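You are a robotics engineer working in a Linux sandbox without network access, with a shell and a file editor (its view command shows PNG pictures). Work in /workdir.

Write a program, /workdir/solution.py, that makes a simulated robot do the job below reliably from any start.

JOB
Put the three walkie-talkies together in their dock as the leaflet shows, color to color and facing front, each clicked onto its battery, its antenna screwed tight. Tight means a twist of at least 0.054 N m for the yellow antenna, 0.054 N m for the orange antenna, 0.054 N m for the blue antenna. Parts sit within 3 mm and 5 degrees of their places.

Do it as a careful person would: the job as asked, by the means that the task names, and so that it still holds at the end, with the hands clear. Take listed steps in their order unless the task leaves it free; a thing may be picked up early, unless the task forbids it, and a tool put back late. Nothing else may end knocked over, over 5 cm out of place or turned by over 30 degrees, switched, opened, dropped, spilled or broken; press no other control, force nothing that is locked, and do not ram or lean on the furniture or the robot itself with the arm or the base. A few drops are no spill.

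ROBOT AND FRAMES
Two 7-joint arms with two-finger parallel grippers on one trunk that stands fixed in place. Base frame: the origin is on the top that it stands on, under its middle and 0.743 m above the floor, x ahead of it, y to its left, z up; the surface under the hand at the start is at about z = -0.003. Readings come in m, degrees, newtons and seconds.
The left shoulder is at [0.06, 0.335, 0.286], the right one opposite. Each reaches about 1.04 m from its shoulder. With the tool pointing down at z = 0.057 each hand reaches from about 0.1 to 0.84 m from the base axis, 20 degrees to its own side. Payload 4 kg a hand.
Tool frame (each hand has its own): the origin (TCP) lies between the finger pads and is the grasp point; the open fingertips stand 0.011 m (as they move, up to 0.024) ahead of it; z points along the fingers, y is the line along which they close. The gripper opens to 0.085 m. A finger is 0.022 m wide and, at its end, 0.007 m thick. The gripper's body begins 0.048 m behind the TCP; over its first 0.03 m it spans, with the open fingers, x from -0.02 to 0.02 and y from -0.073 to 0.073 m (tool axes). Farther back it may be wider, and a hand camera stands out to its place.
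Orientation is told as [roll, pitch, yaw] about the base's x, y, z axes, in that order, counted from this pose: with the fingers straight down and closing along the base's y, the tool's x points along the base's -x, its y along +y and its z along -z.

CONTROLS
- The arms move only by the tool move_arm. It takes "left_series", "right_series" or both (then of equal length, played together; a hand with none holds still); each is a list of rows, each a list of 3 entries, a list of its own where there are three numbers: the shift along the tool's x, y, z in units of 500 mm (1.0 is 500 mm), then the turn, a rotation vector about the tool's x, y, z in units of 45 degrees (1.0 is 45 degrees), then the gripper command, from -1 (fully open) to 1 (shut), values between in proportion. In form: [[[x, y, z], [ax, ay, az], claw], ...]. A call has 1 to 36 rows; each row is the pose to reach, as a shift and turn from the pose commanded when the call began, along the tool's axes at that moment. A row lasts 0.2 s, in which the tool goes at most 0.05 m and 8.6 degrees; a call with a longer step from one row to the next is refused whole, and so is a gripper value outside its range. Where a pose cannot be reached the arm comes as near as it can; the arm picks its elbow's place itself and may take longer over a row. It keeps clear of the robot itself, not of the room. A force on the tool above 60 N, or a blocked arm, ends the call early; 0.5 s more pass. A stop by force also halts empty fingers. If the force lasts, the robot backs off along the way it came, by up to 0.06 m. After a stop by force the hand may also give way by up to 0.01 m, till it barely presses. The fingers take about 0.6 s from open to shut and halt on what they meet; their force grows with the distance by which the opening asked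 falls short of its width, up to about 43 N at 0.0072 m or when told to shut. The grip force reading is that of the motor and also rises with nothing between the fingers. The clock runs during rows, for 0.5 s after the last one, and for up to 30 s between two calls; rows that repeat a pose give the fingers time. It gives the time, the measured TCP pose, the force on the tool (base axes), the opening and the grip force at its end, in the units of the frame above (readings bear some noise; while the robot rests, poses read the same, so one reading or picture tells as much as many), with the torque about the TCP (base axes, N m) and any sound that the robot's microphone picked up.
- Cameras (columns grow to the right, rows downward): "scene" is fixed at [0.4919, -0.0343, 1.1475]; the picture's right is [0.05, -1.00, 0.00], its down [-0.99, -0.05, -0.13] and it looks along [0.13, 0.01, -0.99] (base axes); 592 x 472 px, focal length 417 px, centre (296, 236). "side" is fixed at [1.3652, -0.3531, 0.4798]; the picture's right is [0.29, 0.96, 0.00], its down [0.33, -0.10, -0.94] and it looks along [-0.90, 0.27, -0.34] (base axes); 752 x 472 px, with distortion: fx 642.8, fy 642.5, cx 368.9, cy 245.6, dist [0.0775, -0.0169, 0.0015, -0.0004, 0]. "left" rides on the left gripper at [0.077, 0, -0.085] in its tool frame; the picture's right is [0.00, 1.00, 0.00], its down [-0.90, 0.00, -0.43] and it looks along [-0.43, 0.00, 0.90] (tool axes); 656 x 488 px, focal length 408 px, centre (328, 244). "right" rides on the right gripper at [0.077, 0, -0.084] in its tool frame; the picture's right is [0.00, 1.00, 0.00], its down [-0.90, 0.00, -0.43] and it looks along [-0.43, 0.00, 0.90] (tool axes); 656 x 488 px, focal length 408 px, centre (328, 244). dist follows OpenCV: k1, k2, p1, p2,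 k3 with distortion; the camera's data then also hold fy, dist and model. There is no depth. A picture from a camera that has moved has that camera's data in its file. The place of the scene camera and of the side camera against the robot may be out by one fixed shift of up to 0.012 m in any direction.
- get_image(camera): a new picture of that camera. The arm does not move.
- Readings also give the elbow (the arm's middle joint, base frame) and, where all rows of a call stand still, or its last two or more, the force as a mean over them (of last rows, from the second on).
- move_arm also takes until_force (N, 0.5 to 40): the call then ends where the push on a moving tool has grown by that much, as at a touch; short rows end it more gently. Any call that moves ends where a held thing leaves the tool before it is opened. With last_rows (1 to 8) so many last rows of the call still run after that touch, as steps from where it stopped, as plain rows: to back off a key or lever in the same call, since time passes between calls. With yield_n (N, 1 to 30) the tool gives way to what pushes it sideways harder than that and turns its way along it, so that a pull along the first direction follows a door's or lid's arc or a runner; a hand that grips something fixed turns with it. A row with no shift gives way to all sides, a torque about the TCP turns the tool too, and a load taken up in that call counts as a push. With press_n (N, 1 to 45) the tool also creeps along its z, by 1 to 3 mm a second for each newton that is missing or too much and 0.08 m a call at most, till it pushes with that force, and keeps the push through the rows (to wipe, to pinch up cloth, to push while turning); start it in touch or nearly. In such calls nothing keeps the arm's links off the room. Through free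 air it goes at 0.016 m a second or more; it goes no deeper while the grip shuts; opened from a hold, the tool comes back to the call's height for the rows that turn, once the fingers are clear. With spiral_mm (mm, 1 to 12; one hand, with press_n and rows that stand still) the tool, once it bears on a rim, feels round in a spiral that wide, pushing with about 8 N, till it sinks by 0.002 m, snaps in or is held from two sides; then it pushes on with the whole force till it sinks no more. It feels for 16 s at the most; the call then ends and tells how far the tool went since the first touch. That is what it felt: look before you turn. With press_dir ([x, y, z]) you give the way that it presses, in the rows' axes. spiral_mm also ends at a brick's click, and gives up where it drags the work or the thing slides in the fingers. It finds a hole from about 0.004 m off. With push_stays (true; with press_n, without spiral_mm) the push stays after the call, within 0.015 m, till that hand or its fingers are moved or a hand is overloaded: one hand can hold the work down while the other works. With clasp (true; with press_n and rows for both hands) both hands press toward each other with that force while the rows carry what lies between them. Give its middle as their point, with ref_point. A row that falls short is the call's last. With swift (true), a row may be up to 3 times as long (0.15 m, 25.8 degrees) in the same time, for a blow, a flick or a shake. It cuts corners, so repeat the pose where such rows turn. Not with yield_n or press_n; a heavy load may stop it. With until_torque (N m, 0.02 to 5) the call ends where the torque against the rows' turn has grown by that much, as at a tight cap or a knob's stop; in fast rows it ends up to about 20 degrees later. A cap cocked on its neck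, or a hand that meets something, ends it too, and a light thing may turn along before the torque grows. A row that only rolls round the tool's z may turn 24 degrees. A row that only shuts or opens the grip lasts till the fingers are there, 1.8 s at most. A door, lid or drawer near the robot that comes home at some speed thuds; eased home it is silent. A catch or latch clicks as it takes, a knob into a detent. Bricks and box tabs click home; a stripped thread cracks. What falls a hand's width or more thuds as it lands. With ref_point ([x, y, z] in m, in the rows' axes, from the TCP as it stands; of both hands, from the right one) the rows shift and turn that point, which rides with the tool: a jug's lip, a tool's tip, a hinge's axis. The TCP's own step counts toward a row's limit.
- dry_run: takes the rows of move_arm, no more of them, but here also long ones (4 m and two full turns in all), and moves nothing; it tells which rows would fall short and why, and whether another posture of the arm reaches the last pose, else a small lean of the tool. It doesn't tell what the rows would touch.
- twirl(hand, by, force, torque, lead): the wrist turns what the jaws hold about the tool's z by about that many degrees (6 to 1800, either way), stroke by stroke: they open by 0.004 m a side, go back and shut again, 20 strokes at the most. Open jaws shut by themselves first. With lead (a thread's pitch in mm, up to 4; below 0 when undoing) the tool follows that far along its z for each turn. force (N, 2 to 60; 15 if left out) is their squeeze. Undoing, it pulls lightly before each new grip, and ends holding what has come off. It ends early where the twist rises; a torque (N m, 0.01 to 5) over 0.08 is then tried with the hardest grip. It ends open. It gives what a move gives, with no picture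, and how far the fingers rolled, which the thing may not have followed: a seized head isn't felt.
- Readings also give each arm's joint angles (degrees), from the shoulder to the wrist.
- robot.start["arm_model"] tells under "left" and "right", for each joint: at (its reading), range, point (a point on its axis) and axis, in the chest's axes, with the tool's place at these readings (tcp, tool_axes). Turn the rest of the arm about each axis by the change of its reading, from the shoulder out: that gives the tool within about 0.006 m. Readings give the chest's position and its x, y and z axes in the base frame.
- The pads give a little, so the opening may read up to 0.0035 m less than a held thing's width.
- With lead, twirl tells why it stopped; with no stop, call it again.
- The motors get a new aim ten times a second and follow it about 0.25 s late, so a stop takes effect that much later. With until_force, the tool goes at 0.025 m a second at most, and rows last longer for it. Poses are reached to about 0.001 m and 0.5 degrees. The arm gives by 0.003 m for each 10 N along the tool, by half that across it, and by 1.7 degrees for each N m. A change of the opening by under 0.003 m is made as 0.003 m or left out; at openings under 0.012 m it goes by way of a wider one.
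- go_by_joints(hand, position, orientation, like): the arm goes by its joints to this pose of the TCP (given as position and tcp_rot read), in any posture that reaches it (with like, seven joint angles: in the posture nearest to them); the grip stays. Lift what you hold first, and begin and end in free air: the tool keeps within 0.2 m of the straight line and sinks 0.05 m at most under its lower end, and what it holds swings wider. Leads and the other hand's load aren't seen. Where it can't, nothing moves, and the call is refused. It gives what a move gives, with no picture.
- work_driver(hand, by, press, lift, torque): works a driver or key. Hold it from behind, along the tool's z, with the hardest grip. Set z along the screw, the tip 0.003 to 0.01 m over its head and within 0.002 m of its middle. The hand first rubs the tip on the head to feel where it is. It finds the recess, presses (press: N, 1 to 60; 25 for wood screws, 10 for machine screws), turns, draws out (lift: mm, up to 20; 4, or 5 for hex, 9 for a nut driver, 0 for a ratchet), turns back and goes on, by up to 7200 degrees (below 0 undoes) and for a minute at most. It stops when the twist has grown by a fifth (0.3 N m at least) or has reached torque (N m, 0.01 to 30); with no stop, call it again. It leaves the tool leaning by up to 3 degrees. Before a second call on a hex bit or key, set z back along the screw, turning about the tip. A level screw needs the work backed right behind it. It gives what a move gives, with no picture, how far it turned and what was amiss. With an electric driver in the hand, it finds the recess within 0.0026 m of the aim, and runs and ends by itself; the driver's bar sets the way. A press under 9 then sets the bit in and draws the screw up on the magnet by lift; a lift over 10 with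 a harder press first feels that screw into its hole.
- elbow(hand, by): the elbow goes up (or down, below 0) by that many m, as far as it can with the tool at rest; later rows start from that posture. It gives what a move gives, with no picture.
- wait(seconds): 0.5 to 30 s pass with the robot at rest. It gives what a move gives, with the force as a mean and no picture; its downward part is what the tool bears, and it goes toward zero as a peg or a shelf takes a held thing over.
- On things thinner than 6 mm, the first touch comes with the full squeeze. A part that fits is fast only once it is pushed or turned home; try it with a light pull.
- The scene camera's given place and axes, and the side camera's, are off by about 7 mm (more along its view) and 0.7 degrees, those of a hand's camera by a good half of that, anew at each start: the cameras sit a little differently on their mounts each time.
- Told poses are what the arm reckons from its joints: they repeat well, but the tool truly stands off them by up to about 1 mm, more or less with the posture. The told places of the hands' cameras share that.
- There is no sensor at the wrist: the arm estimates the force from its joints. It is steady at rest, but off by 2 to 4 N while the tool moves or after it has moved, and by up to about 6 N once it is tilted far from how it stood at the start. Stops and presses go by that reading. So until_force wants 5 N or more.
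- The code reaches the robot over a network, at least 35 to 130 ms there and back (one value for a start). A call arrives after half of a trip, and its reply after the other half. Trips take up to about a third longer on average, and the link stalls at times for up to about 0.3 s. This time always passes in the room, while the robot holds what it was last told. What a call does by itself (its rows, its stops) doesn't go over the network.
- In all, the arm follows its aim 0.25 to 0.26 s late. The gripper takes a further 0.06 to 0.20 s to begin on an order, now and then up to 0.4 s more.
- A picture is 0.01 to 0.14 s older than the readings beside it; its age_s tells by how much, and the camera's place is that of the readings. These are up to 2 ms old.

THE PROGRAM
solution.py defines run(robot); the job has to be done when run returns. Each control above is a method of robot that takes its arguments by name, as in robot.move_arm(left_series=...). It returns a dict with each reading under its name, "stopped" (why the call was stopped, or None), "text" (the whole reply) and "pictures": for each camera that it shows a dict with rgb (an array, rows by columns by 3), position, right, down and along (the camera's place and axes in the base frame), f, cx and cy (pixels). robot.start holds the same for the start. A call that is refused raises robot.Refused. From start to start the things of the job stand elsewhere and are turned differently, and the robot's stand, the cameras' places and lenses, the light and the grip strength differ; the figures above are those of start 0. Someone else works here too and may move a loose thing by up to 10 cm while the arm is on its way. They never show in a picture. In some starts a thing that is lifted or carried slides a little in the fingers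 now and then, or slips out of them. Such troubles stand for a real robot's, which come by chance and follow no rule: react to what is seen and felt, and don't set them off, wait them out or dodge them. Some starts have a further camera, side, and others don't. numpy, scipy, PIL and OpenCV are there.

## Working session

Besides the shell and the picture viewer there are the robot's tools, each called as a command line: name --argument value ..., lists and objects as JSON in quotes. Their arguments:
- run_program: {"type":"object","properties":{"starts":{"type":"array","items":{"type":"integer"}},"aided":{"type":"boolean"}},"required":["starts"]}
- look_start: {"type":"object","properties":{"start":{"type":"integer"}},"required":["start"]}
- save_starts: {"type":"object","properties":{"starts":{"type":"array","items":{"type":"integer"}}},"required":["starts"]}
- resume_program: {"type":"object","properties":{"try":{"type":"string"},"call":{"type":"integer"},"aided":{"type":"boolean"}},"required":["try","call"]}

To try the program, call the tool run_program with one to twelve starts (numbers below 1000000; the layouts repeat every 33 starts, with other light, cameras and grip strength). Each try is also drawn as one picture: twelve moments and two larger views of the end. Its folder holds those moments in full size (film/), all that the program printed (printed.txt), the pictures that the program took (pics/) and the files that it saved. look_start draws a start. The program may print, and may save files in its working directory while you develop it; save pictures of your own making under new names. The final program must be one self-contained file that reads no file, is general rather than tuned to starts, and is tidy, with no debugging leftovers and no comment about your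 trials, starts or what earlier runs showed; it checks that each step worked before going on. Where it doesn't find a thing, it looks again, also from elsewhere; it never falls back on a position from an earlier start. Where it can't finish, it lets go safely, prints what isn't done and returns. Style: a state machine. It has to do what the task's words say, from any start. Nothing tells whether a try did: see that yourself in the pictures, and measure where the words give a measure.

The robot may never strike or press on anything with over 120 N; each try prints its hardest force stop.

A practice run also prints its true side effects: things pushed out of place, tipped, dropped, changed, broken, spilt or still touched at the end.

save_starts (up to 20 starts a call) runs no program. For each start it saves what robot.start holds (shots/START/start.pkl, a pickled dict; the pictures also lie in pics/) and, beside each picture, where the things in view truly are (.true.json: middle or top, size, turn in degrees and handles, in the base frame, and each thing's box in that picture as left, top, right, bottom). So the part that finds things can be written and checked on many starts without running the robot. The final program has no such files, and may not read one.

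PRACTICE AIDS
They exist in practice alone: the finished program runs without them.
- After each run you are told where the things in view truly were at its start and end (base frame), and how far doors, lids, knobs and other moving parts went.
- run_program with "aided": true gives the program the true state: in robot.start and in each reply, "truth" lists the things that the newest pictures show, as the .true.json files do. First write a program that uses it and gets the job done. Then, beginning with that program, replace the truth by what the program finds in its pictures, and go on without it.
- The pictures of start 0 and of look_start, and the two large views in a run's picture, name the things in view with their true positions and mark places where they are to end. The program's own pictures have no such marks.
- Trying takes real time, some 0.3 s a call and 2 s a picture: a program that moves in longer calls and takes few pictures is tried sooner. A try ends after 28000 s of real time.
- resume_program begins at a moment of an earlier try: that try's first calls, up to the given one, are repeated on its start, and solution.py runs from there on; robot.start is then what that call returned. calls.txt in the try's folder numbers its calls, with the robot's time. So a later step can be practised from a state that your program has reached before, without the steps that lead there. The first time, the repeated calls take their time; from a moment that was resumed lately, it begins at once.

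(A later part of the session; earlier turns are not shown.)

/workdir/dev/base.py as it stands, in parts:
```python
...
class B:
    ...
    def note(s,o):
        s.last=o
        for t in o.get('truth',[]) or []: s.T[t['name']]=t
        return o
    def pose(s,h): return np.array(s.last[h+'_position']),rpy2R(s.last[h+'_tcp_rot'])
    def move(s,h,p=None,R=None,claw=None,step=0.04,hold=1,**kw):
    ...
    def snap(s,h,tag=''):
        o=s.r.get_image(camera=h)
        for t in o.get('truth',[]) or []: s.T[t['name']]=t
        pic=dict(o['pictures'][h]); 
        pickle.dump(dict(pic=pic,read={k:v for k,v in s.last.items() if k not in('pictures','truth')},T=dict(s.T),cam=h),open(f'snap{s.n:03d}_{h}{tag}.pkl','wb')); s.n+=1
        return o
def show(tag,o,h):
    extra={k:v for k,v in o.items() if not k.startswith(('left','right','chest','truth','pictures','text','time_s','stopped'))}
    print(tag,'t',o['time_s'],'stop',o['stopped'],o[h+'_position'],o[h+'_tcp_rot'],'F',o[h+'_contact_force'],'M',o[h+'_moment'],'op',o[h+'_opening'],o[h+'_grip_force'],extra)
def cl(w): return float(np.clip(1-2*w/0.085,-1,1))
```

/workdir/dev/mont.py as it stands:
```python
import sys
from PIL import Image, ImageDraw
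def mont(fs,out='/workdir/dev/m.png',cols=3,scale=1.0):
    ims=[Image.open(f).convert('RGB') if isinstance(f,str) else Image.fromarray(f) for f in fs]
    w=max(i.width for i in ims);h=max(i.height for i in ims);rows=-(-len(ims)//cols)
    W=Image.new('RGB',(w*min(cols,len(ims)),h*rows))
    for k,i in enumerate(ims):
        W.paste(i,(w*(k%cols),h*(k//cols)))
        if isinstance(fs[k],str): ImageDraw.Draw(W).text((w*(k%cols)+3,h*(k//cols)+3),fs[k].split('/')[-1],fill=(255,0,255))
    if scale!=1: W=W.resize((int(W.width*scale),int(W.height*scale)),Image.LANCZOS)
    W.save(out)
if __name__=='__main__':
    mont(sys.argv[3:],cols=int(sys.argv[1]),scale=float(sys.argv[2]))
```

resume_program --try "runs/005_start0" --call 31 --aided true

```text
start 0: the program ran to its end; ended at 61 s after 14 calls; force stops 0; side effects: wt radio2 is still touched; picture: runs/006_start0/film.png
truly, at the start (base frame, m): yellow battery middle [0.6, -0.092, 0.034], turned 133.0 degrees; orange battery middle [0.537, -0.149, 0.034], turned 133.0 degrees; blue battery middle [0.673, -0.061, 0.034], turned -50.0 degrees; yellow walkie-talkie middle [0.199, 0.109, 0.017], turned -125.0 degrees; yellow antenna middle [0.716, -0.093, 0.039], turned 133.0 degrees; orange walkie-talkie middle [0.201, 0.208, 0.017], turned 60.0 degrees; orange antenna middle [0.654, -0.15, 0.039], turned 133.0 degrees; blue walkie-talkie middle [0.287, 0.266, 0.047], turned 146.0 degrees; blue antenna middle [0.591, -0.208, 0.039], turned 133.0 degrees; walkie-talkie dock middle [0.402, 0.023, 0.018], turned 136.0 degrees; walkie-talkie leaflet middle [0.471, -0.409, 0.13], turned 128.0 degrees; walkie-talkie tray middle [0.214, 0.213, 0.003], turned 146.0 degrees; battery tray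 middle [0.623, -0.117, 0.005], turned 133.0 degrees
truly, at the end (base frame, m): yellow battery middle [0.6, -0.092, 0.034], turned 133.0 degrees; orange battery middle [0.537, -0.149, 0.034], turned 133.0 degrees; blue battery middle [0.34, 0.083, 0.044], turned 136.0 degrees; yellow walkie-talkie middle [0.199, 0.109, 0.017], turned -125.0 degrees; yellow antenna middle [0.716, -0.093, 0.039], turned 133.0 degrees; orange walkie-talkie middle [0.201, 0.208, 0.017], turned 60.0 degrees; orange antenna middle [0.654, -0.15, 0.039], turned 133.0 degrees; blue walkie-talkie middle [0.34, 0.083, 0.115], turned 136.0 degrees; blue antenna middle [0.591, -0.208, 0.039], turned 133.0 degrees; walkie-talkie dock middle [0.402, 0.023, 0.018], turned 136.0 degrees; battery tray middle [0.623, -0.117, 0.005], turned 133.0 degrees; walkie-talkie tray middle [0.215, 0.213, 0.003], turned 146.0 degrees; walkie-talkie leaflet middle [0.471, -0.409, 0.13], turned 128.0 degrees
ce: [0.2, -0.8, -0.8]
right_moment: [0.26, -0.09, -0.24]
right_opening: 0.05
right_grip_force: 0.1
right_joint angles: [-4.4, 40.4, -32.4, 74.3, 21.6, 71.0, 13.9]
right_elbow: [0.329, -0.357, 0.608]
left joints allow a turn about the tool's z of: [240.0, -250.0]
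chest position: [0.0, 0.0001, 0.2858]
chest axes: [[1.0, 0.0, 0.0], [0.0, 1.0, 0.0], [0.0, 0.0, 1.0]]
stopped in row 6 (left hand): the force on the tool changed by as much as was asked; the commanded pose now lies on the row's line, as far along as the tool got
press8 t 46.5 stop None [0.3391, 0.0837, 0.1513] [-0.3, 0.0, 135.9] F [-1.9, 2.2, 7.9] M [-0.19, 0.1, 0.07] op 0.032 42.7 {}
    {'name': 'blue walkie-talkie', 'centre': [0.339, 0.084, 0.116], 'size': [0.054, 0.032, 0.092], 'yaw': 136.0, 'tilt': 0, 'foot_top_z': [0.07, 0.163]}
press14 t 48.9 stop None [0.3393, 0.0837, 0.1513] [-0.2, 0.0, 135.9] F [-1.9, 3.0, 13.8] M [-0.12, -0.01, 0.07] op 0.032 43.1 {}
    {'name': 'blue walkie-talkie', 'centre': [0.339, 0.084, 0.116], 'size': [0.054, 0.032, 0.092], 'yaw': 136.0, 'tilt': 0, 'foot_top_z': [0.07, 0.162]}
press20 t 51.3 stop None [0.3391, 0.0834, 0.1512] [-0.1, 0.1, 135.8] F [-2.3, 2.7, 17.9] M [-0.15, 0.07, 0.1] op 0.032 42.8 {}
    {'name': 'blue walkie-talkie', 'centre': [0.339, 0.084, 0.116], 'size': [0.054, 0.032, 0.092], 'yaw': 136.0, 'tilt': 0, 'foot_top_z': [0.07, 0.162]}
press26 t 53.7 stop None [0.3394, 0.0831, 0.1511] [-0.1, 0.0, 135.9] F [-3.5, 3.7, 24.9] M [-0.07, 0.13, 0.11] op 0.032 43.0 {}
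    {'name': 'blue walkie-talkie', 'centre': [0.34, 0.083, 0.116], 'size': [0.054, 0.032, 0.092], 'yaw': 136.0, 'tilt': 0, 'foot_top_z': [0.07, 0.162]}
press32 t 56.1 stop None [0.3397, 0.0828, 0.1508] [-0.1, 0.0, 135.9] F [-4.6, 4.8, 29.7] M [-0.04, 0.19, 0.14] op 0.032 42.2 {}
    {'name': 'blue walkie-talkie', 'centre': [0.34, 0.083, 0.116], 'size': [0.054, 0.032, 0.092], 'yaw': 136.0, 'tilt': 0, 'foot_top_z': [0.07, 0.162]}
press38 t 58.5 stop None [0.3395, 0.083, 0.1498] [-0.1, 0.2, 136.0] F [-5.7, 5.6, 36.8] M [-0.1, 0.2, 0.25] op 0.032 42.6 {'heard': 'snap'}
    {'name': 'blue walkie-talkie', 'centre': [0.34, 0.083, 0.115], 'size': [0.054, 0.032, 0.092], 'yaw': 136.0, 'tilt': 0, 'foot_top_z': [0.069, 0.161]}
press44 t 60.9 stop None [0.3396, 0.0829, 0.1497] [-0.1, 0.3, 136.0] F [-7.0, 6.9, 43.8] M [-0.07, 0.23, 0.25] op 0.032 42.3 {}
    {'name': 'blue walkie-talkie', 'centre': [0.34, 0.083, 0.115], 'size': [0.054, 0.032, 0.092], 'yaw': 136.0, 'tilt': 0, 'foot_top_z': [0.069, 0.161]}
```

```bash
cd /workdir
tail -6 runs/005_start0/calls.txt; cat dev/base.py > solution.py; cat >> solution.py <<'E'
def run(robot):
    b=B(robot); h='right'
    def tr(n): print('   ',{k:b.T[n][k] for k in ('centre','yaw','tilt')},time.time()-t0)
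    t0=time.time()
    for f in (0.075,0.1,0.15,0.2,0.3,0.45):
        o=b.note(robot.twirl(hand=h,by=90,lead=1.0,torque=f,force=30)); show('twirl%g'%f,o,h); b.snap(h); tr('blue antenna'); tr('blue walkie-talkie'); tr('walkie-talkie dock')
    p,R=b.pose(h); b.move(h,p+[0,0,0.1],claw=-1)
    for p,r,like in (([0.5,-0.335,0.35],[0,0,0],[0,10,0,90,0,80,90]),([0.5,-0.335,0.35],[0,0,90],[0,10,0,90,0,80,174]),([0.5,-0.335,0.35],[0,0,110],[0,10,0,90,0,80,-160]),([0.16,-0.75,0.4],[0,0,-160],[-75,10,0,90,0,80,0]),([0.3,0.2,0.35],[0,0,-20],[65,20,0,70,0,90,0])):
        try:
            o=b.note(robot.go_by_joints(hand=h,position=p,orientation=r,like=like)); show('gbj',o,h); print(o['right_joint angles'],time.time()-t0)
        except robot.Refused as e: print('refused',e)
E
```

```text
53 149.2 s twirl
54 149.3 s get_image
55 189.2 s twirl
56 189.3 s get_image
57 193.4 s move_arm
58 193.6 s get_image
```

resume_program --try "runs/005_start0" --call 55 --aided true

```text
start 0: the program ran to its end; ended at 334 s after 18 calls; force stops 0; side effects: none; picture: runs/007_start0/film.png
truly, at the start (base frame, m): yellow battery middle [0.6, -0.092, 0.034], turned 133.0 degrees; orange battery middle [0.537, -0.149, 0.034], turned 133.0 degrees; blue battery middle [0.673, -0.061, 0.034], turned -50.0 degrees; yellow walkie-talkie middle [0.199, 0.109, 0.017], turned -125.0 degrees; yellow antenna middle [0.716, -0.093, 0.039], turned 133.0 degrees; orange walkie-talkie middle [0.201, 0.208, 0.017], turned 60.0 degrees; orange antenna middle [0.654, -0.15, 0.039], turned 133.0 degrees; blue walkie-talkie middle [0.287, 0.266, 0.047], turned 146.0 degrees; blue antenna middle [0.591, -0.208, 0.039], turned 133.0 degrees; walkie-talkie dock middle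 [0.402, 0.023, 0.018], turned 136.0 degrees; walkie-talkie leaflet middle [0.471, -0.409, 0.13], turned 128.0 degrees; walkie-talkie tray middle [0.214, 0.213, 0.003], turned 146.0 degrees; battery tray middle [0.623, -0.117, 0.005], turned 133.0 degrees
truly, at the end (base frame, m): yellow battery middle [0.6, -0.092, 0.034], turned 133.0 degrees; orange battery middle [0.537, -0.149, 0.034], turned 133.0 degrees; blue battery middle [0.339, 0.084, 0.044], turned 135.0 degrees; yellow walkie-talkie middle [0.199, 0.109, 0.017], turned -125.0 degrees; yellow antenna middle [0.716, -0.093, 0.039], turned 133.0 degrees; orange walkie-talkie middle [0.201, 0.208, 0.017], turned 60.0 degrees; orange antenna middle [0.654, -0.15, 0.039], turned 133.0 degrees; blue walkie-talkie middle [0.339, 0.084, 0.116], turned 134.0 degrees; blue antenna middle [0.349, 0.073, 0.19], turned 134.0 degrees; walkie-talkie tray middle [0.215, 0.213, 0.003], turned 146.0 degrees; walkie-talkie dock middle [0.402, 0.023, 0.018], turned 136.0 degrees
0.349, 0.073, 0.19], 'yaw': 136.0, 'tilt': 0} 33.36310863494873
    {'centre': [0.339, 0.084, 0.116], 'yaw': 136.0, 'tilt': 0} 33.36315083503723
    {'centre': [0.402, 0.023, 0.018], 'yaw': 136.0, 'tilt': 0} 33.36315870285034
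twirl0.2 t 235.5 stop the twist at the wrist rose to the torque asked for [0.3481, 0.0754, 0.2105] [0.1, -0.4, 68.7] F [-0.3, -0.8, -1.3] M [0.25, -0.2, -0.08] op 0.0232 0.1 {'fingers rolled': 2.0, 'strokes': 2}
    {'centre': [0.349, 0.074, 0.19], 'yaw': 137.0, 'tilt': 0} 44.820571184158325
    {'centre': [0.338, 0.084, 0.116], 'yaw': 137.0, 'tilt': 0} 44.82061457633972
    {'centre': [0.402, 0.023, 0.018], 'yaw': 136.0, 'tilt': 0} 44.820624589920044
twirl0.3 t 247.8 stop the twist at the wrist rose to the torque asked for [0.3486, 0.0752, 0.2104] [0.0, -0.5, 51.8] F [0.1, -0.9, -1.6] M [0.33, -0.17, -0.16] op 0.0225 0.1 {'fingers rolled': 17.0, 'strokes': 2}
    {'centre': [0.349, 0.073, 0.19], 'yaw': 136.0, 'tilt': 0} 56.61744666099548
    {'centre': [0.338, 0.084, 0.116], 'yaw': 136.0, 'tilt': 0} 56.61748123168945
    {'centre': [0.402, 0.023, 0.018], 'yaw': 136.0, 'tilt': 0} 56.61749005317688
twirl0.45 t 270.2 stop None [0.3491, 0.0749, 0.2108] [-0.2, -0.8, 82.3] F [0.9, -0.9, -0.9] M [0.23, 0.15, -0.1] op 0.0225 0.1 {'fingers rolled': 90.0, 'strokes': 2}
    {'centre': [0.349, 0.073, 0.19], 'yaw': 134.0, 'tilt': 0} 78.13688588142395
    {'centre': [0.339, 0.084, 0.116], 'yaw': 134.0, 'tilt': 0} 78.13691711425781
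    {'centre': [0.402, 0.023, 0.018], 'yaw': 136.0, 'tilt': 0} 78.1369252204895
gbj t 287.5 stop None [0.5002, -0.3343, 0.3495] [-0.1, 0.1, -0.1] F [-0.4, -0.5, -2.5] M [0.17, 0.04, -0.18] op 0.0853 0.0 {}
[-37.2, 28.5, -61.9, 76.0, 25.0, 89.8, 158.3] 88.80058765411377
gbj t 300.8 stop None [0.4999, -0.3346, 0.3497] [-0.1, 0.0, 90.0] F [-2.0, -0.3, 0.0] M [0.35, -0.21, -0.31] op 0.0853 0.1 {}
[-37.8, 28.6, -62.9, 76.2, -154.7, -89.7, 68.0] 97.20103883743286
gbj t 315.4 stop None [0.5002, -0.3351, 0.3503] [-0.2, -0.2, 110.0] F [1.0, -0.7, -1.1] M [0.63, -0.08, -0.33] op 0.0853 0.0 {}
[-36.2, 27.0, -58.2, 76.1, 22.5, 88.7, -89.4] 106.25385093688965
gbj t 324.5 stop None [0.1602, -0.7499, 0.4003] [0.1, 0.2, -160.1] F [2.2, -0.9, -2.6] M [0.32, 0.26, -0.16] op 0.0853 0.1 {}
[-113.5, 27.2, -64.6, 68.7, 24.5, 98.0, 75.1] 112.12359237670898
gbj t 334.3 stop None [0.3001, 0.2003, 0.3499] [-0.2, -0.1, -20.1] F [0.4, -0.7, -1.1] M [0.24, 0.03, -0.26] op 0.0853 0.0 {}
[51.4, 46.4, -48.7, 38.4, 34.2, 104.3, 79.8] 117.99564981460571
```

```bash
cd /workdir; head -12 runs/007_start0/printed.txt | cut -c1-300
```

```text
twirl0.075 t 200.4 stop the twist at the wrist rose to the torque asked for [0.3478, 0.0745, 0.211] [0.0, 0.3, 95.8] F [0.6, 0.5, -0.1] M [0.06, -0.11, -0.02] op 0.0225 0.0 {'fingers rolled': 2.0, 'strokes': 2}
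    {'centre': [0.349, 0.073, 0.19], 'yaw': 137.0, 'tilt': 0} 11.006409645080566
    {'centre': [0.338, 0.084, 0.116], 'yaw': 137.0, 'tilt': 0} 11.006442070007324
    {'centre': [0.402, 0.023, 0.018], 'yaw': 136.0, 'tilt': 0} 11.006450414657593
twirl0.1 t 211.9 stop the twist at the wrist rose to the torque asked for [0.3478, 0.0755, 0.2109] [0.0, 0.0, 87.4] F [0.9, -0.8, -1.3] M [0.19, 0.07, -0.04] op 0.0225 0.1 {'fingers rolled': 2.0, 'strokes': 2}
    {'centre': [0.349, 0.073, 0.19], 'yaw': 137.0, 'tilt': 0} 22.281702995300293
    {'centre': [0.338, 0.084, 0.116], 'yaw': 137.0, 'tilt': 0} 22.281746864318848
    {'centre': [0.402, 0.023, 0.018], 'yaw': 136.0, 'tilt': 0} 22.281755208969116
twirl0.15 t 223.6 stop the twist at the wrist rose to the torque asked for [0.3476, 0.0755, 0.2105] [0.1, -0.2, 77.9] F [2.1, -1.1, 0.1] M [0.35, 0.32, 0.02] op 0.0225 0.0 {'fingers rolled': 2.0, 'strokes': 2}
    {'centre': [0.349, 0.073, 0.19], 'yaw': 136.0, 'tilt': 0} 33.36310863494873
    {'centre': [0.339, 0.084, 0.116], 'yaw': 136.0, 'tilt': 0} 33.36315083503723
    {'centre': [0.402, 0.023, 0.018], 'yaw': 136.0, 'tilt': 0} 33.36315870285034
```

```bash
cd /workdir; sed -n 46,52p runs/005_start0/calls.txt; cat dev/base.py > solution.py; cat >> solution.py <<'E'
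def run(robot):
    b=B(robot); h='right'
    def tr(n): b.snap(h); print('   ',{k:b.T[n][k] for k in ('centre','yaw','tilt','foot_top_z')},round(time.time()-t0,1),b.last['right_joint angles'])
    t0=time.time()
    def roll(deg,claw,step=24,dz=0,**kw):
        n=int(np.ceil(abs(deg)/step)); rows=[[[0,0,dz*i/n/0.5],[0,0,deg*i/n/45],claw] for i in range(1,n+1)]
        try: o=b.note(robot.move_arm(right_series=rows,**kw))
        except robot.Refused as e: print('refused',e); return b.last
        show('roll%d'%deg,o,h); print(o.get("right joints allow a turn about the tool's z of")); return o
    def grip(c):
        o=b.note(robot.move_arm(right_series=[[[0,0,0],[0,0,0],c]])); show('grip',o,h)
    tr('blue antenna')
    roll(170,1,dz=0.0005,until_torque=0.1); tr('blue antenna')
    for i in range(4):
        grip(cl(0.026)); roll(-330,cl(0.026)); grip(1)
        o=roll(330,1,dz=0.0009,until_torque=0.1); tr('blue antenna')
        if o['stopped']: break
    for i in range(2): show('wait',b.note(robot.wait(seconds=0.5)),h)
    grip(cl(0.026))
    for i in range(2): show('wait',b.note(robot.wait(seconds=0.5)),h)
    grip(1)
    for i in range(8): roll(2,1)
    grip(cl(0.026))
E
```

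```text
46 78.1 s move_arm
47 79.2 s move_arm
48 79.3 s get_image
49 81.1 s move_arm
50 81.2 s get_image
51 98.6 s move_arm
52 98.7 s get_image
```

resume_program --try "runs/005_start0" --call 49 --aided true

```text
start 0: the program ran to its end; ended at 120 s after 28 calls; force stops 0; side effects: none; picture: runs/008_start0/film.png
truly, at the start (base frame, m): yellow battery middle [0.6, -0.092, 0.034], turned 133.0 degrees; orange battery middle [0.537, -0.149, 0.034], turned 133.0 degrees; blue battery middle [0.673, -0.061, 0.034], turned -50.0 degrees; yellow walkie-talkie middle [0.199, 0.109, 0.017], turned -125.0 degrees; yellow antenna middle [0.716, -0.093, 0.039], turned 133.0 degrees; orange walkie-talkie middle [0.201, 0.208, 0.017], turned 60.0 degrees; orange antenna middle [0.654, -0.15, 0.039], turned 133.0 degrees; blue walkie-talkie middle [0.287, 0.266, 0.047], turned 146.0 degrees; blue antenna middle [0.591, -0.208, 0.039], turned 133.0 degrees; walkie-talkie dock middle [0.402, 0.023, 0.018], turned 136.0 degrees; walkie-talkie leaflet middle [0.471, -0.409, 0.13], turned 128.0 degrees; walkie-talkie tray middle [0.214, 0.213, 0.003], turned 146.0 degrees; battery tray middle [0.623, -0.117, 0.005], turned 133.0 degrees
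truly, at the end (base frame, m): yellow battery middle [0.6, -0.092, 0.034], turned 133.0 degrees; orange battery middle [0.537, -0.149, 0.034], turned 133.0 degrees; blue battery middle [0.339, 0.084, 0.044], turned 137.0 degrees; yellow walkie-talkie middle [0.199, 0.109, 0.017], turned -125.0 degrees; yellow antenna middle [0.716, -0.093, 0.039], turned 133.0 degrees; orange walkie-talkie middle [0.201, 0.208, 0.017], turned 60.0 degrees; orange antenna middle [0.654, -0.15, 0.039], turned 133.0 degrees; blue walkie-talkie middle [0.339, 0.084, 0.116], turned 136.0 degrees; blue antenna middle [0.349, 0.074, 0.192], turned -30.0 degrees; walkie-talkie dock middle [0.402, 0.023, 0.018], turned 136.0 degrees; walkie-talkie tray middle [0.215, 0.213, 0.003], turned 146.0 degrees; battery tray middle [0.623, -0.117, 0.005], turned 133.0 degrees
op None [0.3498, 0.0741, 0.2131] [-0.2, 0.1, 26.2] F [-1.1, -0.9, -0.7] M [0.29, -0.17, -0.17] op 0.0147 42.6 {}
roll330 t 106.0 stop stopped in row 2 (right hand): the torque grew by the amount asked; the commanded pose is now the measured one [0.349, 0.0739, 0.2134] [-0.3, 0.0, 16.1] F [0.8, -0.3, 1.5] M [-0.03, 0.07, -0.27] op 0.0147 42.9 {}
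[360.0, -80.0]
    {'centre': [0.348, 0.074, 0.192], 'yaw': -14.0, 'tilt': 1, 'foot_top_z': [0.154, 0.23]} 24.7 [17.9, 54.2, -80.0, 82.3, 53.2, 86.8, 100.3]
wait t 107.2 stop None [0.349, 0.074, 0.2134] [-0.3, 0.0, 16.3] F [0.6, -0.1, 1.0] M [-0.01, 0.0, -0.28] op 0.0147 42.6 {}
wait t 108.4 stop None [0.349, 0.074, 0.2134] [-0.3, 0.0, 16.3] F [0.6, 0.0, 1.0] M [-0.01, 0.01, -0.27] op 0.0147 43.3 {}
grip t 109.4 stop None [0.349, 0.0739, 0.2133] [-0.3, 0.0, 16.3] F [0.5, -0.3, 0.3] M [-0.05, 0.02, -0.26] op 0.0265 0.0 {}
wait t 110.5 stop None [0.349, 0.0739, 0.2134] [-0.3, 0.0, 16.3] F [0.5, -0.3, 0.3] M [-0.05, 0.01, -0.27] op 0.0265 0.0 {}
wait t 111.7 stop None [0.349, 0.074, 0.2134] [-0.3, 0.0, 16.3] F [0.4, -0.2, 0.2] M [-0.06, 0.0, -0.26] op 0.0265 0.0 {}
grip t 112.7 stop None [0.349, 0.0739, 0.2134] [-0.3, 0.0, 16.3] F [0.5, -0.2, 0.4] M [-0.04, 0.02, -0.26] op 0.0147 42.5 {}
roll2 t 113.5 stop None [0.3488, 0.074, 0.2133] [-0.2, 0.1, 14.4] F [0.3, -0.8, 0.3] M [0.26, -0.02, -0.09] op 0.0147 42.7 {}
[360.0, -90.0]
roll2 t 114.3 stop None [0.3488, 0.074, 0.2133] [-0.2, 0.1, 12.4] F [1.1, -0.9, -0.5] M [0.11, 0.18, 0.09] op 0.0147 43.0 {}
[360.0, -90.0]
roll2 t 115.2 stop None [0.3488, 0.074, 0.2133] [-0.2, 0.1, 10.4] F [1.0, -0.8, -2.0] M [0.16, 0.09, -0.14] op 0.0147 42.8 {}
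[360.0, -90.0]
roll2 t 116.0 stop None [0.3491, 0.074, 0.2133] [-0.2, 0.1, 8.6] F [0.5, -1.1, -1.8] M [0.44, 0.06, -0.22] op 0.0147 42.6 {}
[360.0, -90.0]
roll2 t 116.8 stop None [0.3491, 0.0739, 0.2133] [-0.2, 0.1, 6.3] F [0.2, -1.9, -0.9] M [0.39, -0.14, -0.2] op 0.0147 43.0 {}
[360.0, -90.0]
roll2 t 117.7 stop None [0.3491, 0.0739, 0.2133] [-0.2, 0.1, 4.4] F [0.2, -1.4, -0.3] M [0.4, -0.06, -0.02] op 0.0147 42.7 {}
[350.0, -100.0]
roll2 t 118.5 stop None [0.3489, 0.0739, 0.2133] [-0.2, 0.1, 2.6] F [0.3, -1.2, -0.6] M [0.36, 0.04, -0.15] op 0.0147 42.6 {}
[350.0, -100.0]
roll2 t 119.3 stop None [0.3488, 0.0739, 0.2132] [-0.2, 0.1, 0.3] F [-0.3, -1.1, -0.8] M [0.16, -0.11, -0.19] op 0.0147 42.5 {}
[350.0, -100.0]
grip t 120.4 stop None [0.3488, 0.074, 0.2132] [-0.2, 0.1, 0.3] F [-0.3, -0.9, -0.8] M [0.17, -0.1, -0.19] op 0.0265 0.0 {}
```

```bash
cd /workdir; cat runs/008_start0/printed.txt | grep -v '^\[' | cut -c1-260
```

```text
    {'centre': [0.35, 0.074, 0.193], 'yaw': 136.0, 'tilt': 1, 'foot_top_z': [0.156, 0.231]} 0.6 [33.7, 34.5, -34.6, 82.8, 20.1, 69.1, -24.6]
roll170 t 84.3 stop None [0.3492, 0.0752, 0.2144] [-0.3, 0.2, 56.2] F [0.9, -1.2, -1.2] M [0.11, -0.03, -0.15] op 0.0147 42.8 {}
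    {'centre': [0.349, 0.074, 0.193], 'yaw': -34.0, 'tilt': 0, 'foot_top_z': [0.155, 0.23]} 5.0 [94.2, 49.4, 79.7, 85.3, -48.2, 85.2, -138.4]
grip t 85.5 stop None [0.3492, 0.0747, 0.2143] [-0.2, 0.1, 56.3] F [-0.2, -0.7, -1.1] M [0.25, -0.05, -0.03] op 0.0265 0.1 {}
roll-330 t 90.8 stop None [0.3495, 0.0749, 0.2139] [0.0, 0.1, 26.2] F [0.7, -0.9, -1.7] M [0.17, 0.11, -0.1] op 0.0265 0.1 {}
grip t 92.0 stop None [0.3495, 0.0745, 0.2135] [0.1, 0.2, 26.1] F [0.9, -1.0, -1.5] M [0.22, 0.13, -0.05] op 0.0147 43.0 {}
roll330 t 97.3 stop None [0.3493, 0.0745, 0.213] [-0.4, 0.1, 55.9] F [1.2, -2.3, -1.9] M [0.32, -0.01, 0.01] op 0.0147 42.8 {}
    {'centre': [0.349, 0.074, 0.192], 'yaw': -4.0, 'tilt': 0, 'foot_top_z': [0.154, 0.229]} 17.8 [95.4, 55.9, 89.5, 85.7, -55.6, 91.8, -133.4]
grip t 98.5 stop None [0.3494, 0.0744, 0.2129] [-0.3, 0.1, 56.0] F [0.3, -2.0, -1.7] M [0.35, 0.02, -0.11] op 0.0265 0.0 {}
roll-330 t 103.7 stop None [0.3501, 0.0741, 0.2136] [0.0, -0.1, 26.2] F [-1.0, -1.8, -0.7] M [0.42, -0.29, -0.24] op 0.0265 0.1 {}
grip t 104.9 stop None [0.3498, 0.0741, 0.2131] [-0.2, 0.1, 26.2] F [-1.1, -0.9, -0.7] M [0.29, -0.17, -0.17] op 0.0147 42.6 {}
roll330 t 106.0 stop stopped in row 2 (right hand): the torque grew by the amount asked; the commanded pose is now the measured one [0.349, 0.0739, 0.2134] [-0.3, 0.0, 16.1] F [0.8, -0.3, 1.5] M [-0.03, 0.07, -0.27] op 0.0147 42.9 {}
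    {'centre': [0.348, 0.074, 0.192], 'yaw': -14.0, 'tilt': 1, 'foot_top_z': [0.154, 0.23]} 24.7 [17.9, 54.2, -80.0, 82.3, 53.2, 86.8, 100.3]
wait t 107.2 stop None [0.349, 0.074, 0.2134] [-0.3, 0.0, 16.3] F [0.6, -0.1, 1.0] M [-0.01, 0.0, -0.28] op 0.0147 42.6 {}
wait t 108.4 stop None [0.349, 0.074, 0.2134] [-0.3, 0.0, 16.3] F [0.6, 0.0, 1.0] M [-0.01, 0.01, -0.27] op 0.0147 43.3 {}
grip t 109.4 stop None [0.349, 0.0739, 0.2133] [-0.3, 0.0, 16.3] F [0.5, -0.3, 0.3] M [-0.05, 0.02, -0.26] op 0.0265 0.0 {}
wait t 110.5 stop None [0.349, 0.0739, 0.2134] [-0.3, 0.0, 16.3] F [0.5, -0.3, 0.3] M [-0.05, 0.01, -0.27] op 0.0265 0.0 {}
wait t 111.7 stop None [0.349, 0.074, 0.2134] [-0.3, 0.0, 16.3] F [0.4, -0.2, 0.2] M [-0.06, 0.0, -0.26] op 0.0265 0.0 {}
grip t 112.7 stop None [0.349, 0.0739, 0.2134] [-0.3, 0.0, 16.3] F [0.5, -0.2, 0.4] M [-0.04, 0.02, -0.26] op 0.0147 42.5 {}
roll2 t 113.5 stop None [0.3488, 0.074, 0.2133] [-0.2, 0.1, 14.4] F [0.3, -0.8, 0.3] M [0.26, -0.02, -0.09] op 0.0147 42.7 {}
roll2 t 114.3 stop None [0.3488, 0.074, 0.2133] [-0.2, 0.1, 12.4] F [1.1, -0.9, -0.5] M [0.11, 0.18, 0.09] op 0.0147 43.0 {}
roll2 t 115.2 stop None [0.3488, 0.074, 0.2133] [-0.2, 0.1, 10.4] F [1.0, -0.8, -2.0] M [0.16, 0.09, -0.14] op 0.0147 42.8 {}
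roll2 t 116.0 stop None [0.3491, 0.074, 0.2133] [-0.2, 0.1, 8.6] F [0.5, -1.1, -1.8] M [0.44, 0.06, -0.22] op 0.0147 42.6 {}
roll2 t 116.8 stop None [0.3491, 0.0739, 0.2133] [-0.2, 0.1, 6.3] F [0.2, -1.9, -0.9] M [0.39, -0.14, -0.2] op 0.0147 43.0 {}
roll2 t 117.7 stop None [0.3491, 0.0739, 0.2133] [-0.2, 0.1, 4.4] F [0.2, -1.4, -0.3] M [0.4, -0.06, -0.02] op 0.0147 42.7 {}
roll2 t 118.5 stop None [0.3489, 0.0739, 0.2133] [-0.2, 0.1, 2.6] F [0.3, -1.2, -0.6] M [0.36, 0.04, -0.15] op 0.0147 42.6 {}
roll2 t 119.3 stop None [0.3488, 0.0739, 0.2132] [-0.2, 0.1, 0.3] F [-0.3, -1.1, -0.8] M [0.16, -0.11, -0.19] op 0.0147 42.5 {}
grip t 120.4 stop None [0.3488, 0.074, 0.2132] [-0.2, 0.1, 0.3] F [-0.3, -0.9, -0.8] M [0.17, -0.1, -0.19] op 0.0265 0.0 {}
```

```bash
cd /workdir
sed -n 12,16p runs/005_start0/calls.txt; cat dev/base.py > solution.py; cat >> solution.py <<'E'
def run(robot):
    b=B(robot); h='left' if robot.start['left_grip_force']>20 else 'right'; b.claw[h]=1
    name='blue walkie-talkie' if h=='left' else 'blue battery' if robot.start['right_opening']>0.02 else 'blue antenna'
    p,R=b.pose(h); dz=0.014 if 'batt' in name else 0.022
    for d in ((0,0),(1.2,0),(-1.2,0),(0,1.2),(0,-1.2),(2.4,0),(-2.4,0),(0,2.4),(0,-2.4)):
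        q=p+R@np.array([*d,0])/1000
        b.move(h,q,R)
        o=b.move(h,q-[0,0,dz],R,until_force=7,step=0.004)
        print(d,bool(o['stopped']),np.round(R.T@(b.pose(h)[0]-p)*1000,1),o[h+'_contact_force'],b.T[name]['centre'],b.T[name]['tilt'])
        b.move(h,q,R)
    if 'ant' in name:
        b.move(h,p,R); o=b.move(h,p-[0,0,dz],R,until_force=7,step=0.004)
        def roll(deg,claw,step=24,dz=0,**kw):
            n=int(np.ceil(abs(deg)/step)); rows=[[[0,0,dz*i/n/0.5],[0,0,deg*i/n/45],claw] for i in range(1,n+1)]
            o=b.note(robot.move_arm(right_series=rows,**kw)); return o
        def grip(c): return b.note(robot.move_arm(right_series=[[[0,0,0],[0,0,0],c]]))
        g=cl(0.013)
        grip(cl(0.026)); roll(-140,cl(0.026))
        for i in range(6):
            grip(g); o=roll(240,g,dz=0.00066); w=robot.wait(seconds=0.5); o2=grip(cl(0.026)); b.snap(h)
            print(o['time_s'],o['right_grip_force'],o['right_moment'][2],w['right_moment'][2],o2['right_moment'][2],o['right_contact_force'],o2['right_contact_force'],o['right_position'],b.T[name]['centre'],b.T[name]['yaw'],b.T['blue walkie-talkie']['yaw'],o['right_joint angles'])
            roll(-240,cl(0.026))
E
```

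```text
12 20.8 s move_arm
13 21.8 s move_arm
14 21.9 s get_image
15 24.6 s move_arm
16 24.8 s get_image
```

resume_program --try "runs/005_start0" --call 14 --aided true

```text
start 0: the program ran to its end; ended at 55 s after 27 calls; force stops 0; side effects: wt battery2 is still touched; picture: runs/009_start0/film.png
truly, at the start (base frame, m): yellow battery middle [0.6, -0.092, 0.034], turned 133.0 degrees; orange battery middle [0.537, -0.149, 0.034], turned 133.0 degrees; blue battery middle [0.673, -0.061, 0.034], turned -50.0 degrees; yellow walkie-talkie middle [0.199, 0.109, 0.017], turned -125.0 degrees; yellow antenna middle [0.716, -0.093, 0.039], turned 133.0 degrees; orange walkie-talkie middle [0.201, 0.208, 0.017], turned 60.0 degrees; orange antenna middle [0.654, -0.15, 0.039], turned 133.0 degrees; blue walkie-talkie middle [0.287, 0.266, 0.047], turned 146.0 degrees; blue antenna middle [0.591, -0.208, 0.039], turned 133.0 degrees; walkie-talkie dock middle [0.402, 0.023, 0.018], turned 136.0 degrees; walkie-talkie leaflet middle [0.471, -0.409, 0.13], turned 128.0 degrees; walkie-talkie tray middle [0.214, 0.213, 0.003], turned 146.0 degrees; battery tray middle [0.623, -0.117, 0.005], turned 133.0 degrees
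truly, at the end (base frame, m): yellow battery middle [0.6, -0.092, 0.034], turned 133.0 degrees; orange battery middle [0.537, -0.149, 0.034], turned 133.0 degrees; blue battery middle [0.342, 0.086, 0.074], turned 136.0 degrees; yellow walkie-talkie middle [0.199, 0.109, 0.017], turned -125.0 degrees; yellow antenna middle [0.716, -0.093, 0.039], turned 133.0 degrees; orange walkie-talkie middle [0.201, 0.208, 0.017], turned 60.0 degrees; orange antenna middle [0.654, -0.15, 0.039], turned 133.0 degrees; blue walkie-talkie middle [0.287, 0.266, 0.047], turned 146.0 degrees; blue antenna middle [0.591, -0.208, 0.039], turned 133.0 degrees; walkie-talkie dock middle [0.402, 0.023, 0.018], turned 136.0 degrees; walkie-talkie tray middle [0.214, 0.213, 0.003], turned 146.0 degrees; battery tray middle [0.623, -0.117, 0.005], turned 133.0 degrees
(0, 0) False [-0.3  0.8 14.2] [1.7, -2.0, 0.1] [0.338, 0.084, 0.06] 0
(1.2, 0) False [ 1.   0.1 13.6] [-0.7, 0.4, -1.3] [0.339, 0.083, 0.061] 0
(-1.2, 0) False [-0.9  0.  14.1] [-0.5, -3.2, -1.4] [0.338, 0.084, 0.06] 1
(0, 1.2) False [-0.3  0.9 13.8] [2.3, 0.8, -1.9] [0.338, 0.083, 0.061] 0
(0, -1.2) True [ 0.2 -1.8  4.3] [0.0, -1.3, -2.2] [0.341, 0.085, 0.07] 1
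(2.4, 0) True [ 0.6 -0.2  6. ] [-1.7, 0.3, -1.9] [0.339, 0.083, 0.069] 0
(-2.4, 0) False [-1.   0.6 14.4] [4.0, -2.2, -0.9] [0.338, 0.084, 0.06] 1
(0, 2.4) False [-0.   0.8 13.7] [2.0, 0.3, -0.4] [0.338, 0.083, 0.061] 0
(0, -2.4) True [-0.3 -1.4  4.8] [-1.3, -1.8, -1.2] [0.34, 0.085, 0.07] 0
```

resume_program --try "runs/005_start0" --call 30 --aided true

```text
start 0: the program ran to its end; ended at 80 s after 27 calls; force stops 0; side effects: wt radio2 is still touched; picture: runs/010_start0/film.png
truly, at the start (base frame, m): yellow battery middle [0.6, -0.092, 0.034], turned 133.0 degrees; orange battery middle [0.537, -0.149, 0.034], turned 133.0 degrees; blue battery middle [0.673, -0.061, 0.034], turned -50.0 degrees; yellow walkie-talkie middle [0.199, 0.109, 0.017], turned -125.0 degrees; yellow antenna middle [0.716, -0.093, 0.039], turned 133.0 degrees; orange walkie-talkie middle [0.201, 0.208, 0.017], turned 60.0 degrees; orange antenna middle [0.654, -0.15, 0.039], turned 133.0 degrees; blue walkie-talkie middle [0.287, 0.266, 0.047], turned 146.0 degrees; blue antenna middle [0.591, -0.208, 0.039], turned 133.0 degrees; walkie-talkie dock middle [0.402, 0.023, 0.018], turned 136.0 degrees; walkie-talkie leaflet middle [0.471, -0.409, 0.13], turned 128.0 degrees; walkie-talkie tray middle [0.214, 0.213, 0.003], turned 146.0 degrees; battery tray middle [0.623, -0.117, 0.005], turned 133.0 degrees
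truly, at the end (base frame, m): yellow battery middle [0.6, -0.092, 0.034], turned 133.0 degrees; orange battery middle [0.537, -0.149, 0.034], turned 133.0 degrees; blue battery middle [0.339, 0.084, 0.044], turned 136.0 degrees; yellow walkie-talkie middle [0.199, 0.109, 0.017], turned -125.0 degrees; yellow antenna middle [0.716, -0.093, 0.039], turned 133.0 degrees; orange walkie-talkie middle [0.201, 0.208, 0.017], turned 60.0 degrees; orange antenna middle [0.654, -0.15, 0.039], turned 133.0 degrees; blue walkie-talkie middle [0.34, 0.085, 0.137], turned 135.0 degrees; blue antenna middle [0.591, -0.208, 0.039], turned 133.0 degrees; walkie-talkie dock middle [0.402, 0.023, 0.018], turned 136.0 degrees; battery tray middle [0.623, -0.117, 0.005], turned 133.0 degrees; walkie-talkie tray middle [0.215, 0.213, 0.003], turned 146.0 degrees; walkie-talkie leaflet middle [0.471, -0.409, 0.13], turned 128.0 degrees
(0, 0) True [-0.1  0.1 20.6] [-1.5, 1.0, 1.9] [0.339, 0.084, 0.116] 0
(1.2, 0) True [ 1.2  0.1 20.3] [-0.3, 1.3, 1.4] [0.34, 0.083, 0.116] 0
(-1.2, 0) True [-0.9  0.4 20.6] [0.2, 0.3, 1.6] [0.338, 0.084, 0.116] 0
(0, 1.2) False [ 0.   1.8 20.6] [0.8, 0.7, 3.5] [0.338, 0.083, 0.116] 0
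(0, -1.2) True [ 0.2 -0.5 20.6] [-1.5, 1.9, 1.5] [0.339, 0.084, 0.116] 0
(2.4, 0) True [ 1.8  0.7 20.4] [-1.3, 1.4, 1.9] [0.34, 0.083, 0.117] 1
(-2.4, 0) True [-1.6 -0.2 20.5] [-0.6, 1.0, 1.5] [0.338, 0.085, 0.117] 0
(0, 2.4) False [ 0.1  2.3 20.4] [0.2, 2.8, 1.8] [0.338, 0.082, 0.117] 1
(0, -2.4) True [ 0.8 -1.1 16.3] [-1.2, 1.0, -0.2] [0.34, 0.084, 0.121] 0
```

resume_program --try "runs/005_start0" --call 48 --aided true

```text
start 0: the program ran to its end; ended at 191 s after 67 calls; force stops 0; side effects: none; picture: runs/011_start0/film.png
truly, at the start (base frame, m): yellow battery middle [0.6, -0.092, 0.034], turned 133.0 degrees; orange battery middle [0.537, -0.149, 0.034], turned 133.0 degrees; blue battery middle [0.673, -0.061, 0.034], turned -50.0 degrees; yellow walkie-talkie middle [0.199, 0.109, 0.017], turned -125.0 degrees; yellow antenna middle [0.716, -0.093, 0.039], turned 133.0 degrees; orange walkie-talkie middle [0.201, 0.208, 0.017], turned 60.0 degrees; orange antenna middle [0.654, -0.15, 0.039], turned 133.0 degrees; blue walkie-talkie middle [0.287, 0.266, 0.047], turned 146.0 degrees; blue antenna middle [0.591, -0.208, 0.039], turned 133.0 degrees; walkie-talkie dock middle [0.402, 0.023, 0.018], turned 136.0 degrees; walkie-talkie leaflet middle [0.471, -0.409, 0.13], turned 128.0 degrees; walkie-talkie tray middle [0.214, 0.213, 0.003], turned 146.0 degrees; battery tray middle [0.623, -0.117, 0.005], turned 133.0 degrees
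truly, at the end (base frame, m): yellow battery middle [0.6, -0.092, 0.034], turned 133.0 degrees; orange battery middle [0.537, -0.149, 0.034], turned 133.0 degrees; blue battery middle [0.339, 0.084, 0.044], turned 135.0 degrees; yellow walkie-talkie middle [0.199, 0.109, 0.017], turned -125.0 degrees; yellow antenna middle [0.716, -0.093, 0.039], turned 133.0 degrees; orange walkie-talkie middle [0.201, 0.208, 0.017], turned 60.0 degrees; orange antenna middle [0.654, -0.15, 0.039], turned 133.0 degrees; blue walkie-talkie middle [0.339, 0.084, 0.116], turned 134.0 degrees; blue antenna middle [0.349, 0.073, 0.19], turned 134.0 degrees; walkie-talkie dock middle [0.402, 0.023, 0.018], turned 136.0 degrees; walkie-talkie tray middle [0.215, 0.213, 0.003], turned 146.0 degrees; battery tray middle [0.623, -0.117, 0.005], turned 133.0 degrees
(0, 0) True [ 0.5  0.5 15.1] [2.5, -2.1, -0.4] [0.35, 0.075, 0.193] 1
(1.2, 0) True [ 1.8 -0.3 15. ] [1.8, -0.5, -0.7] [0.35, 0.076, 0.193] 1
(-1.2, 0) True [-1.4 -0.6 15.2] [2.0, -1.5, -0.8] [0.348, 0.074, 0.193] 0
(0, 1.2) True [ 0.7  0.7 15.1] [0.9, -1.0, -1.1] [0.35, 0.074, 0.193] 1
(0, -1.2) True [ 1.3 -0.9 15. ] [0.3, -1.9, -1.2] [0.35, 0.076, 0.193] 1
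(2.4, 0) True [ 3.4  0.5 15.1] [-1.7, -1.0, -0.8] [0.352, 0.077, 0.193] 1
(-2.4, 0) True [-1.3  0.2  8.5] [2.1, -1.2, 1.3] [0.349, 0.073, 0.2] 2
(0, 2.4) True [ 0.4  2.3 15.2] [0.3, 0.1, 1.2] [0.351, 0.073, 0.193] 1
(0, -2.4) True [ 0.9 -2.8  8.8] [-0.5, -0.7, 1.3] [0.348, 0.077, 0.2] 1
126.6 5.9 0.01 0.04 0.04 [-0.6, -0.4, 0.1] [-0.4, -0.6, -0.1] [0.3491, 0.0745, 0.2136] [0.35, 0.072, 0.192] -99.0 134.0 [95.0, 53.9, 86.6, 85.4, -53.5, 90.0, -64.4]
138.8 4.8 -0.1 -0.09 -0.1 [0.1, -1.7, 0.5] [-0.4, -1.3, -0.8] [0.3495, 0.0743, 0.2132] [0.349, 0.073, 0.192] 23.0 134.0 [95.1, 53.9, 86.7, 85.7, -53.7, 89.8, -64.3]
150.6 5.7 0.02 -0.04 -0.1 [0.7, -1.5, 1.0] [0.9, -1.8, 1.0] [0.3486, 0.075, 0.2127] [0.349, 0.073, 0.191] 143.0 134.0 [95.1, 54.0, 86.5, 85.4, -53.5, 90.0, -64.5]
163.5 4.7 -0.03 -0.01 -0.01 [0.9, -0.2, 1.0] [0.2, 0.2, 0.1] [0.349, 0.0743, 0.2117] [0.349, 0.073, 0.19] -96.0 134.0 [95.1, 54.1, 86.6, 85.6, -53.6, 89.9, -64.3]
174.0 5.6 -0.3 -0.25 -0.25 [0.2, 0.5, 1.2] [0.6, 0.6, -0.1] [0.3488, 0.0752, 0.2119] [0.349, 0.073, 0.19] 138.0 134.0 [95.0, 54.1, 86.6, 85.6, -53.8, 90.0, -64.7]
184.8 4.9 -0.09 -0.09 -0.01 [-1.2, -1.5, 1.9] [-0.8, -0.6, 0.0] [0.3489, 0.0741, 0.211] [0.349, 0.073, 0.19] 134.0 134.0 [95.0, 54.1, 86.6, 85.8, -53.8, 89.9, -64.2]
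```

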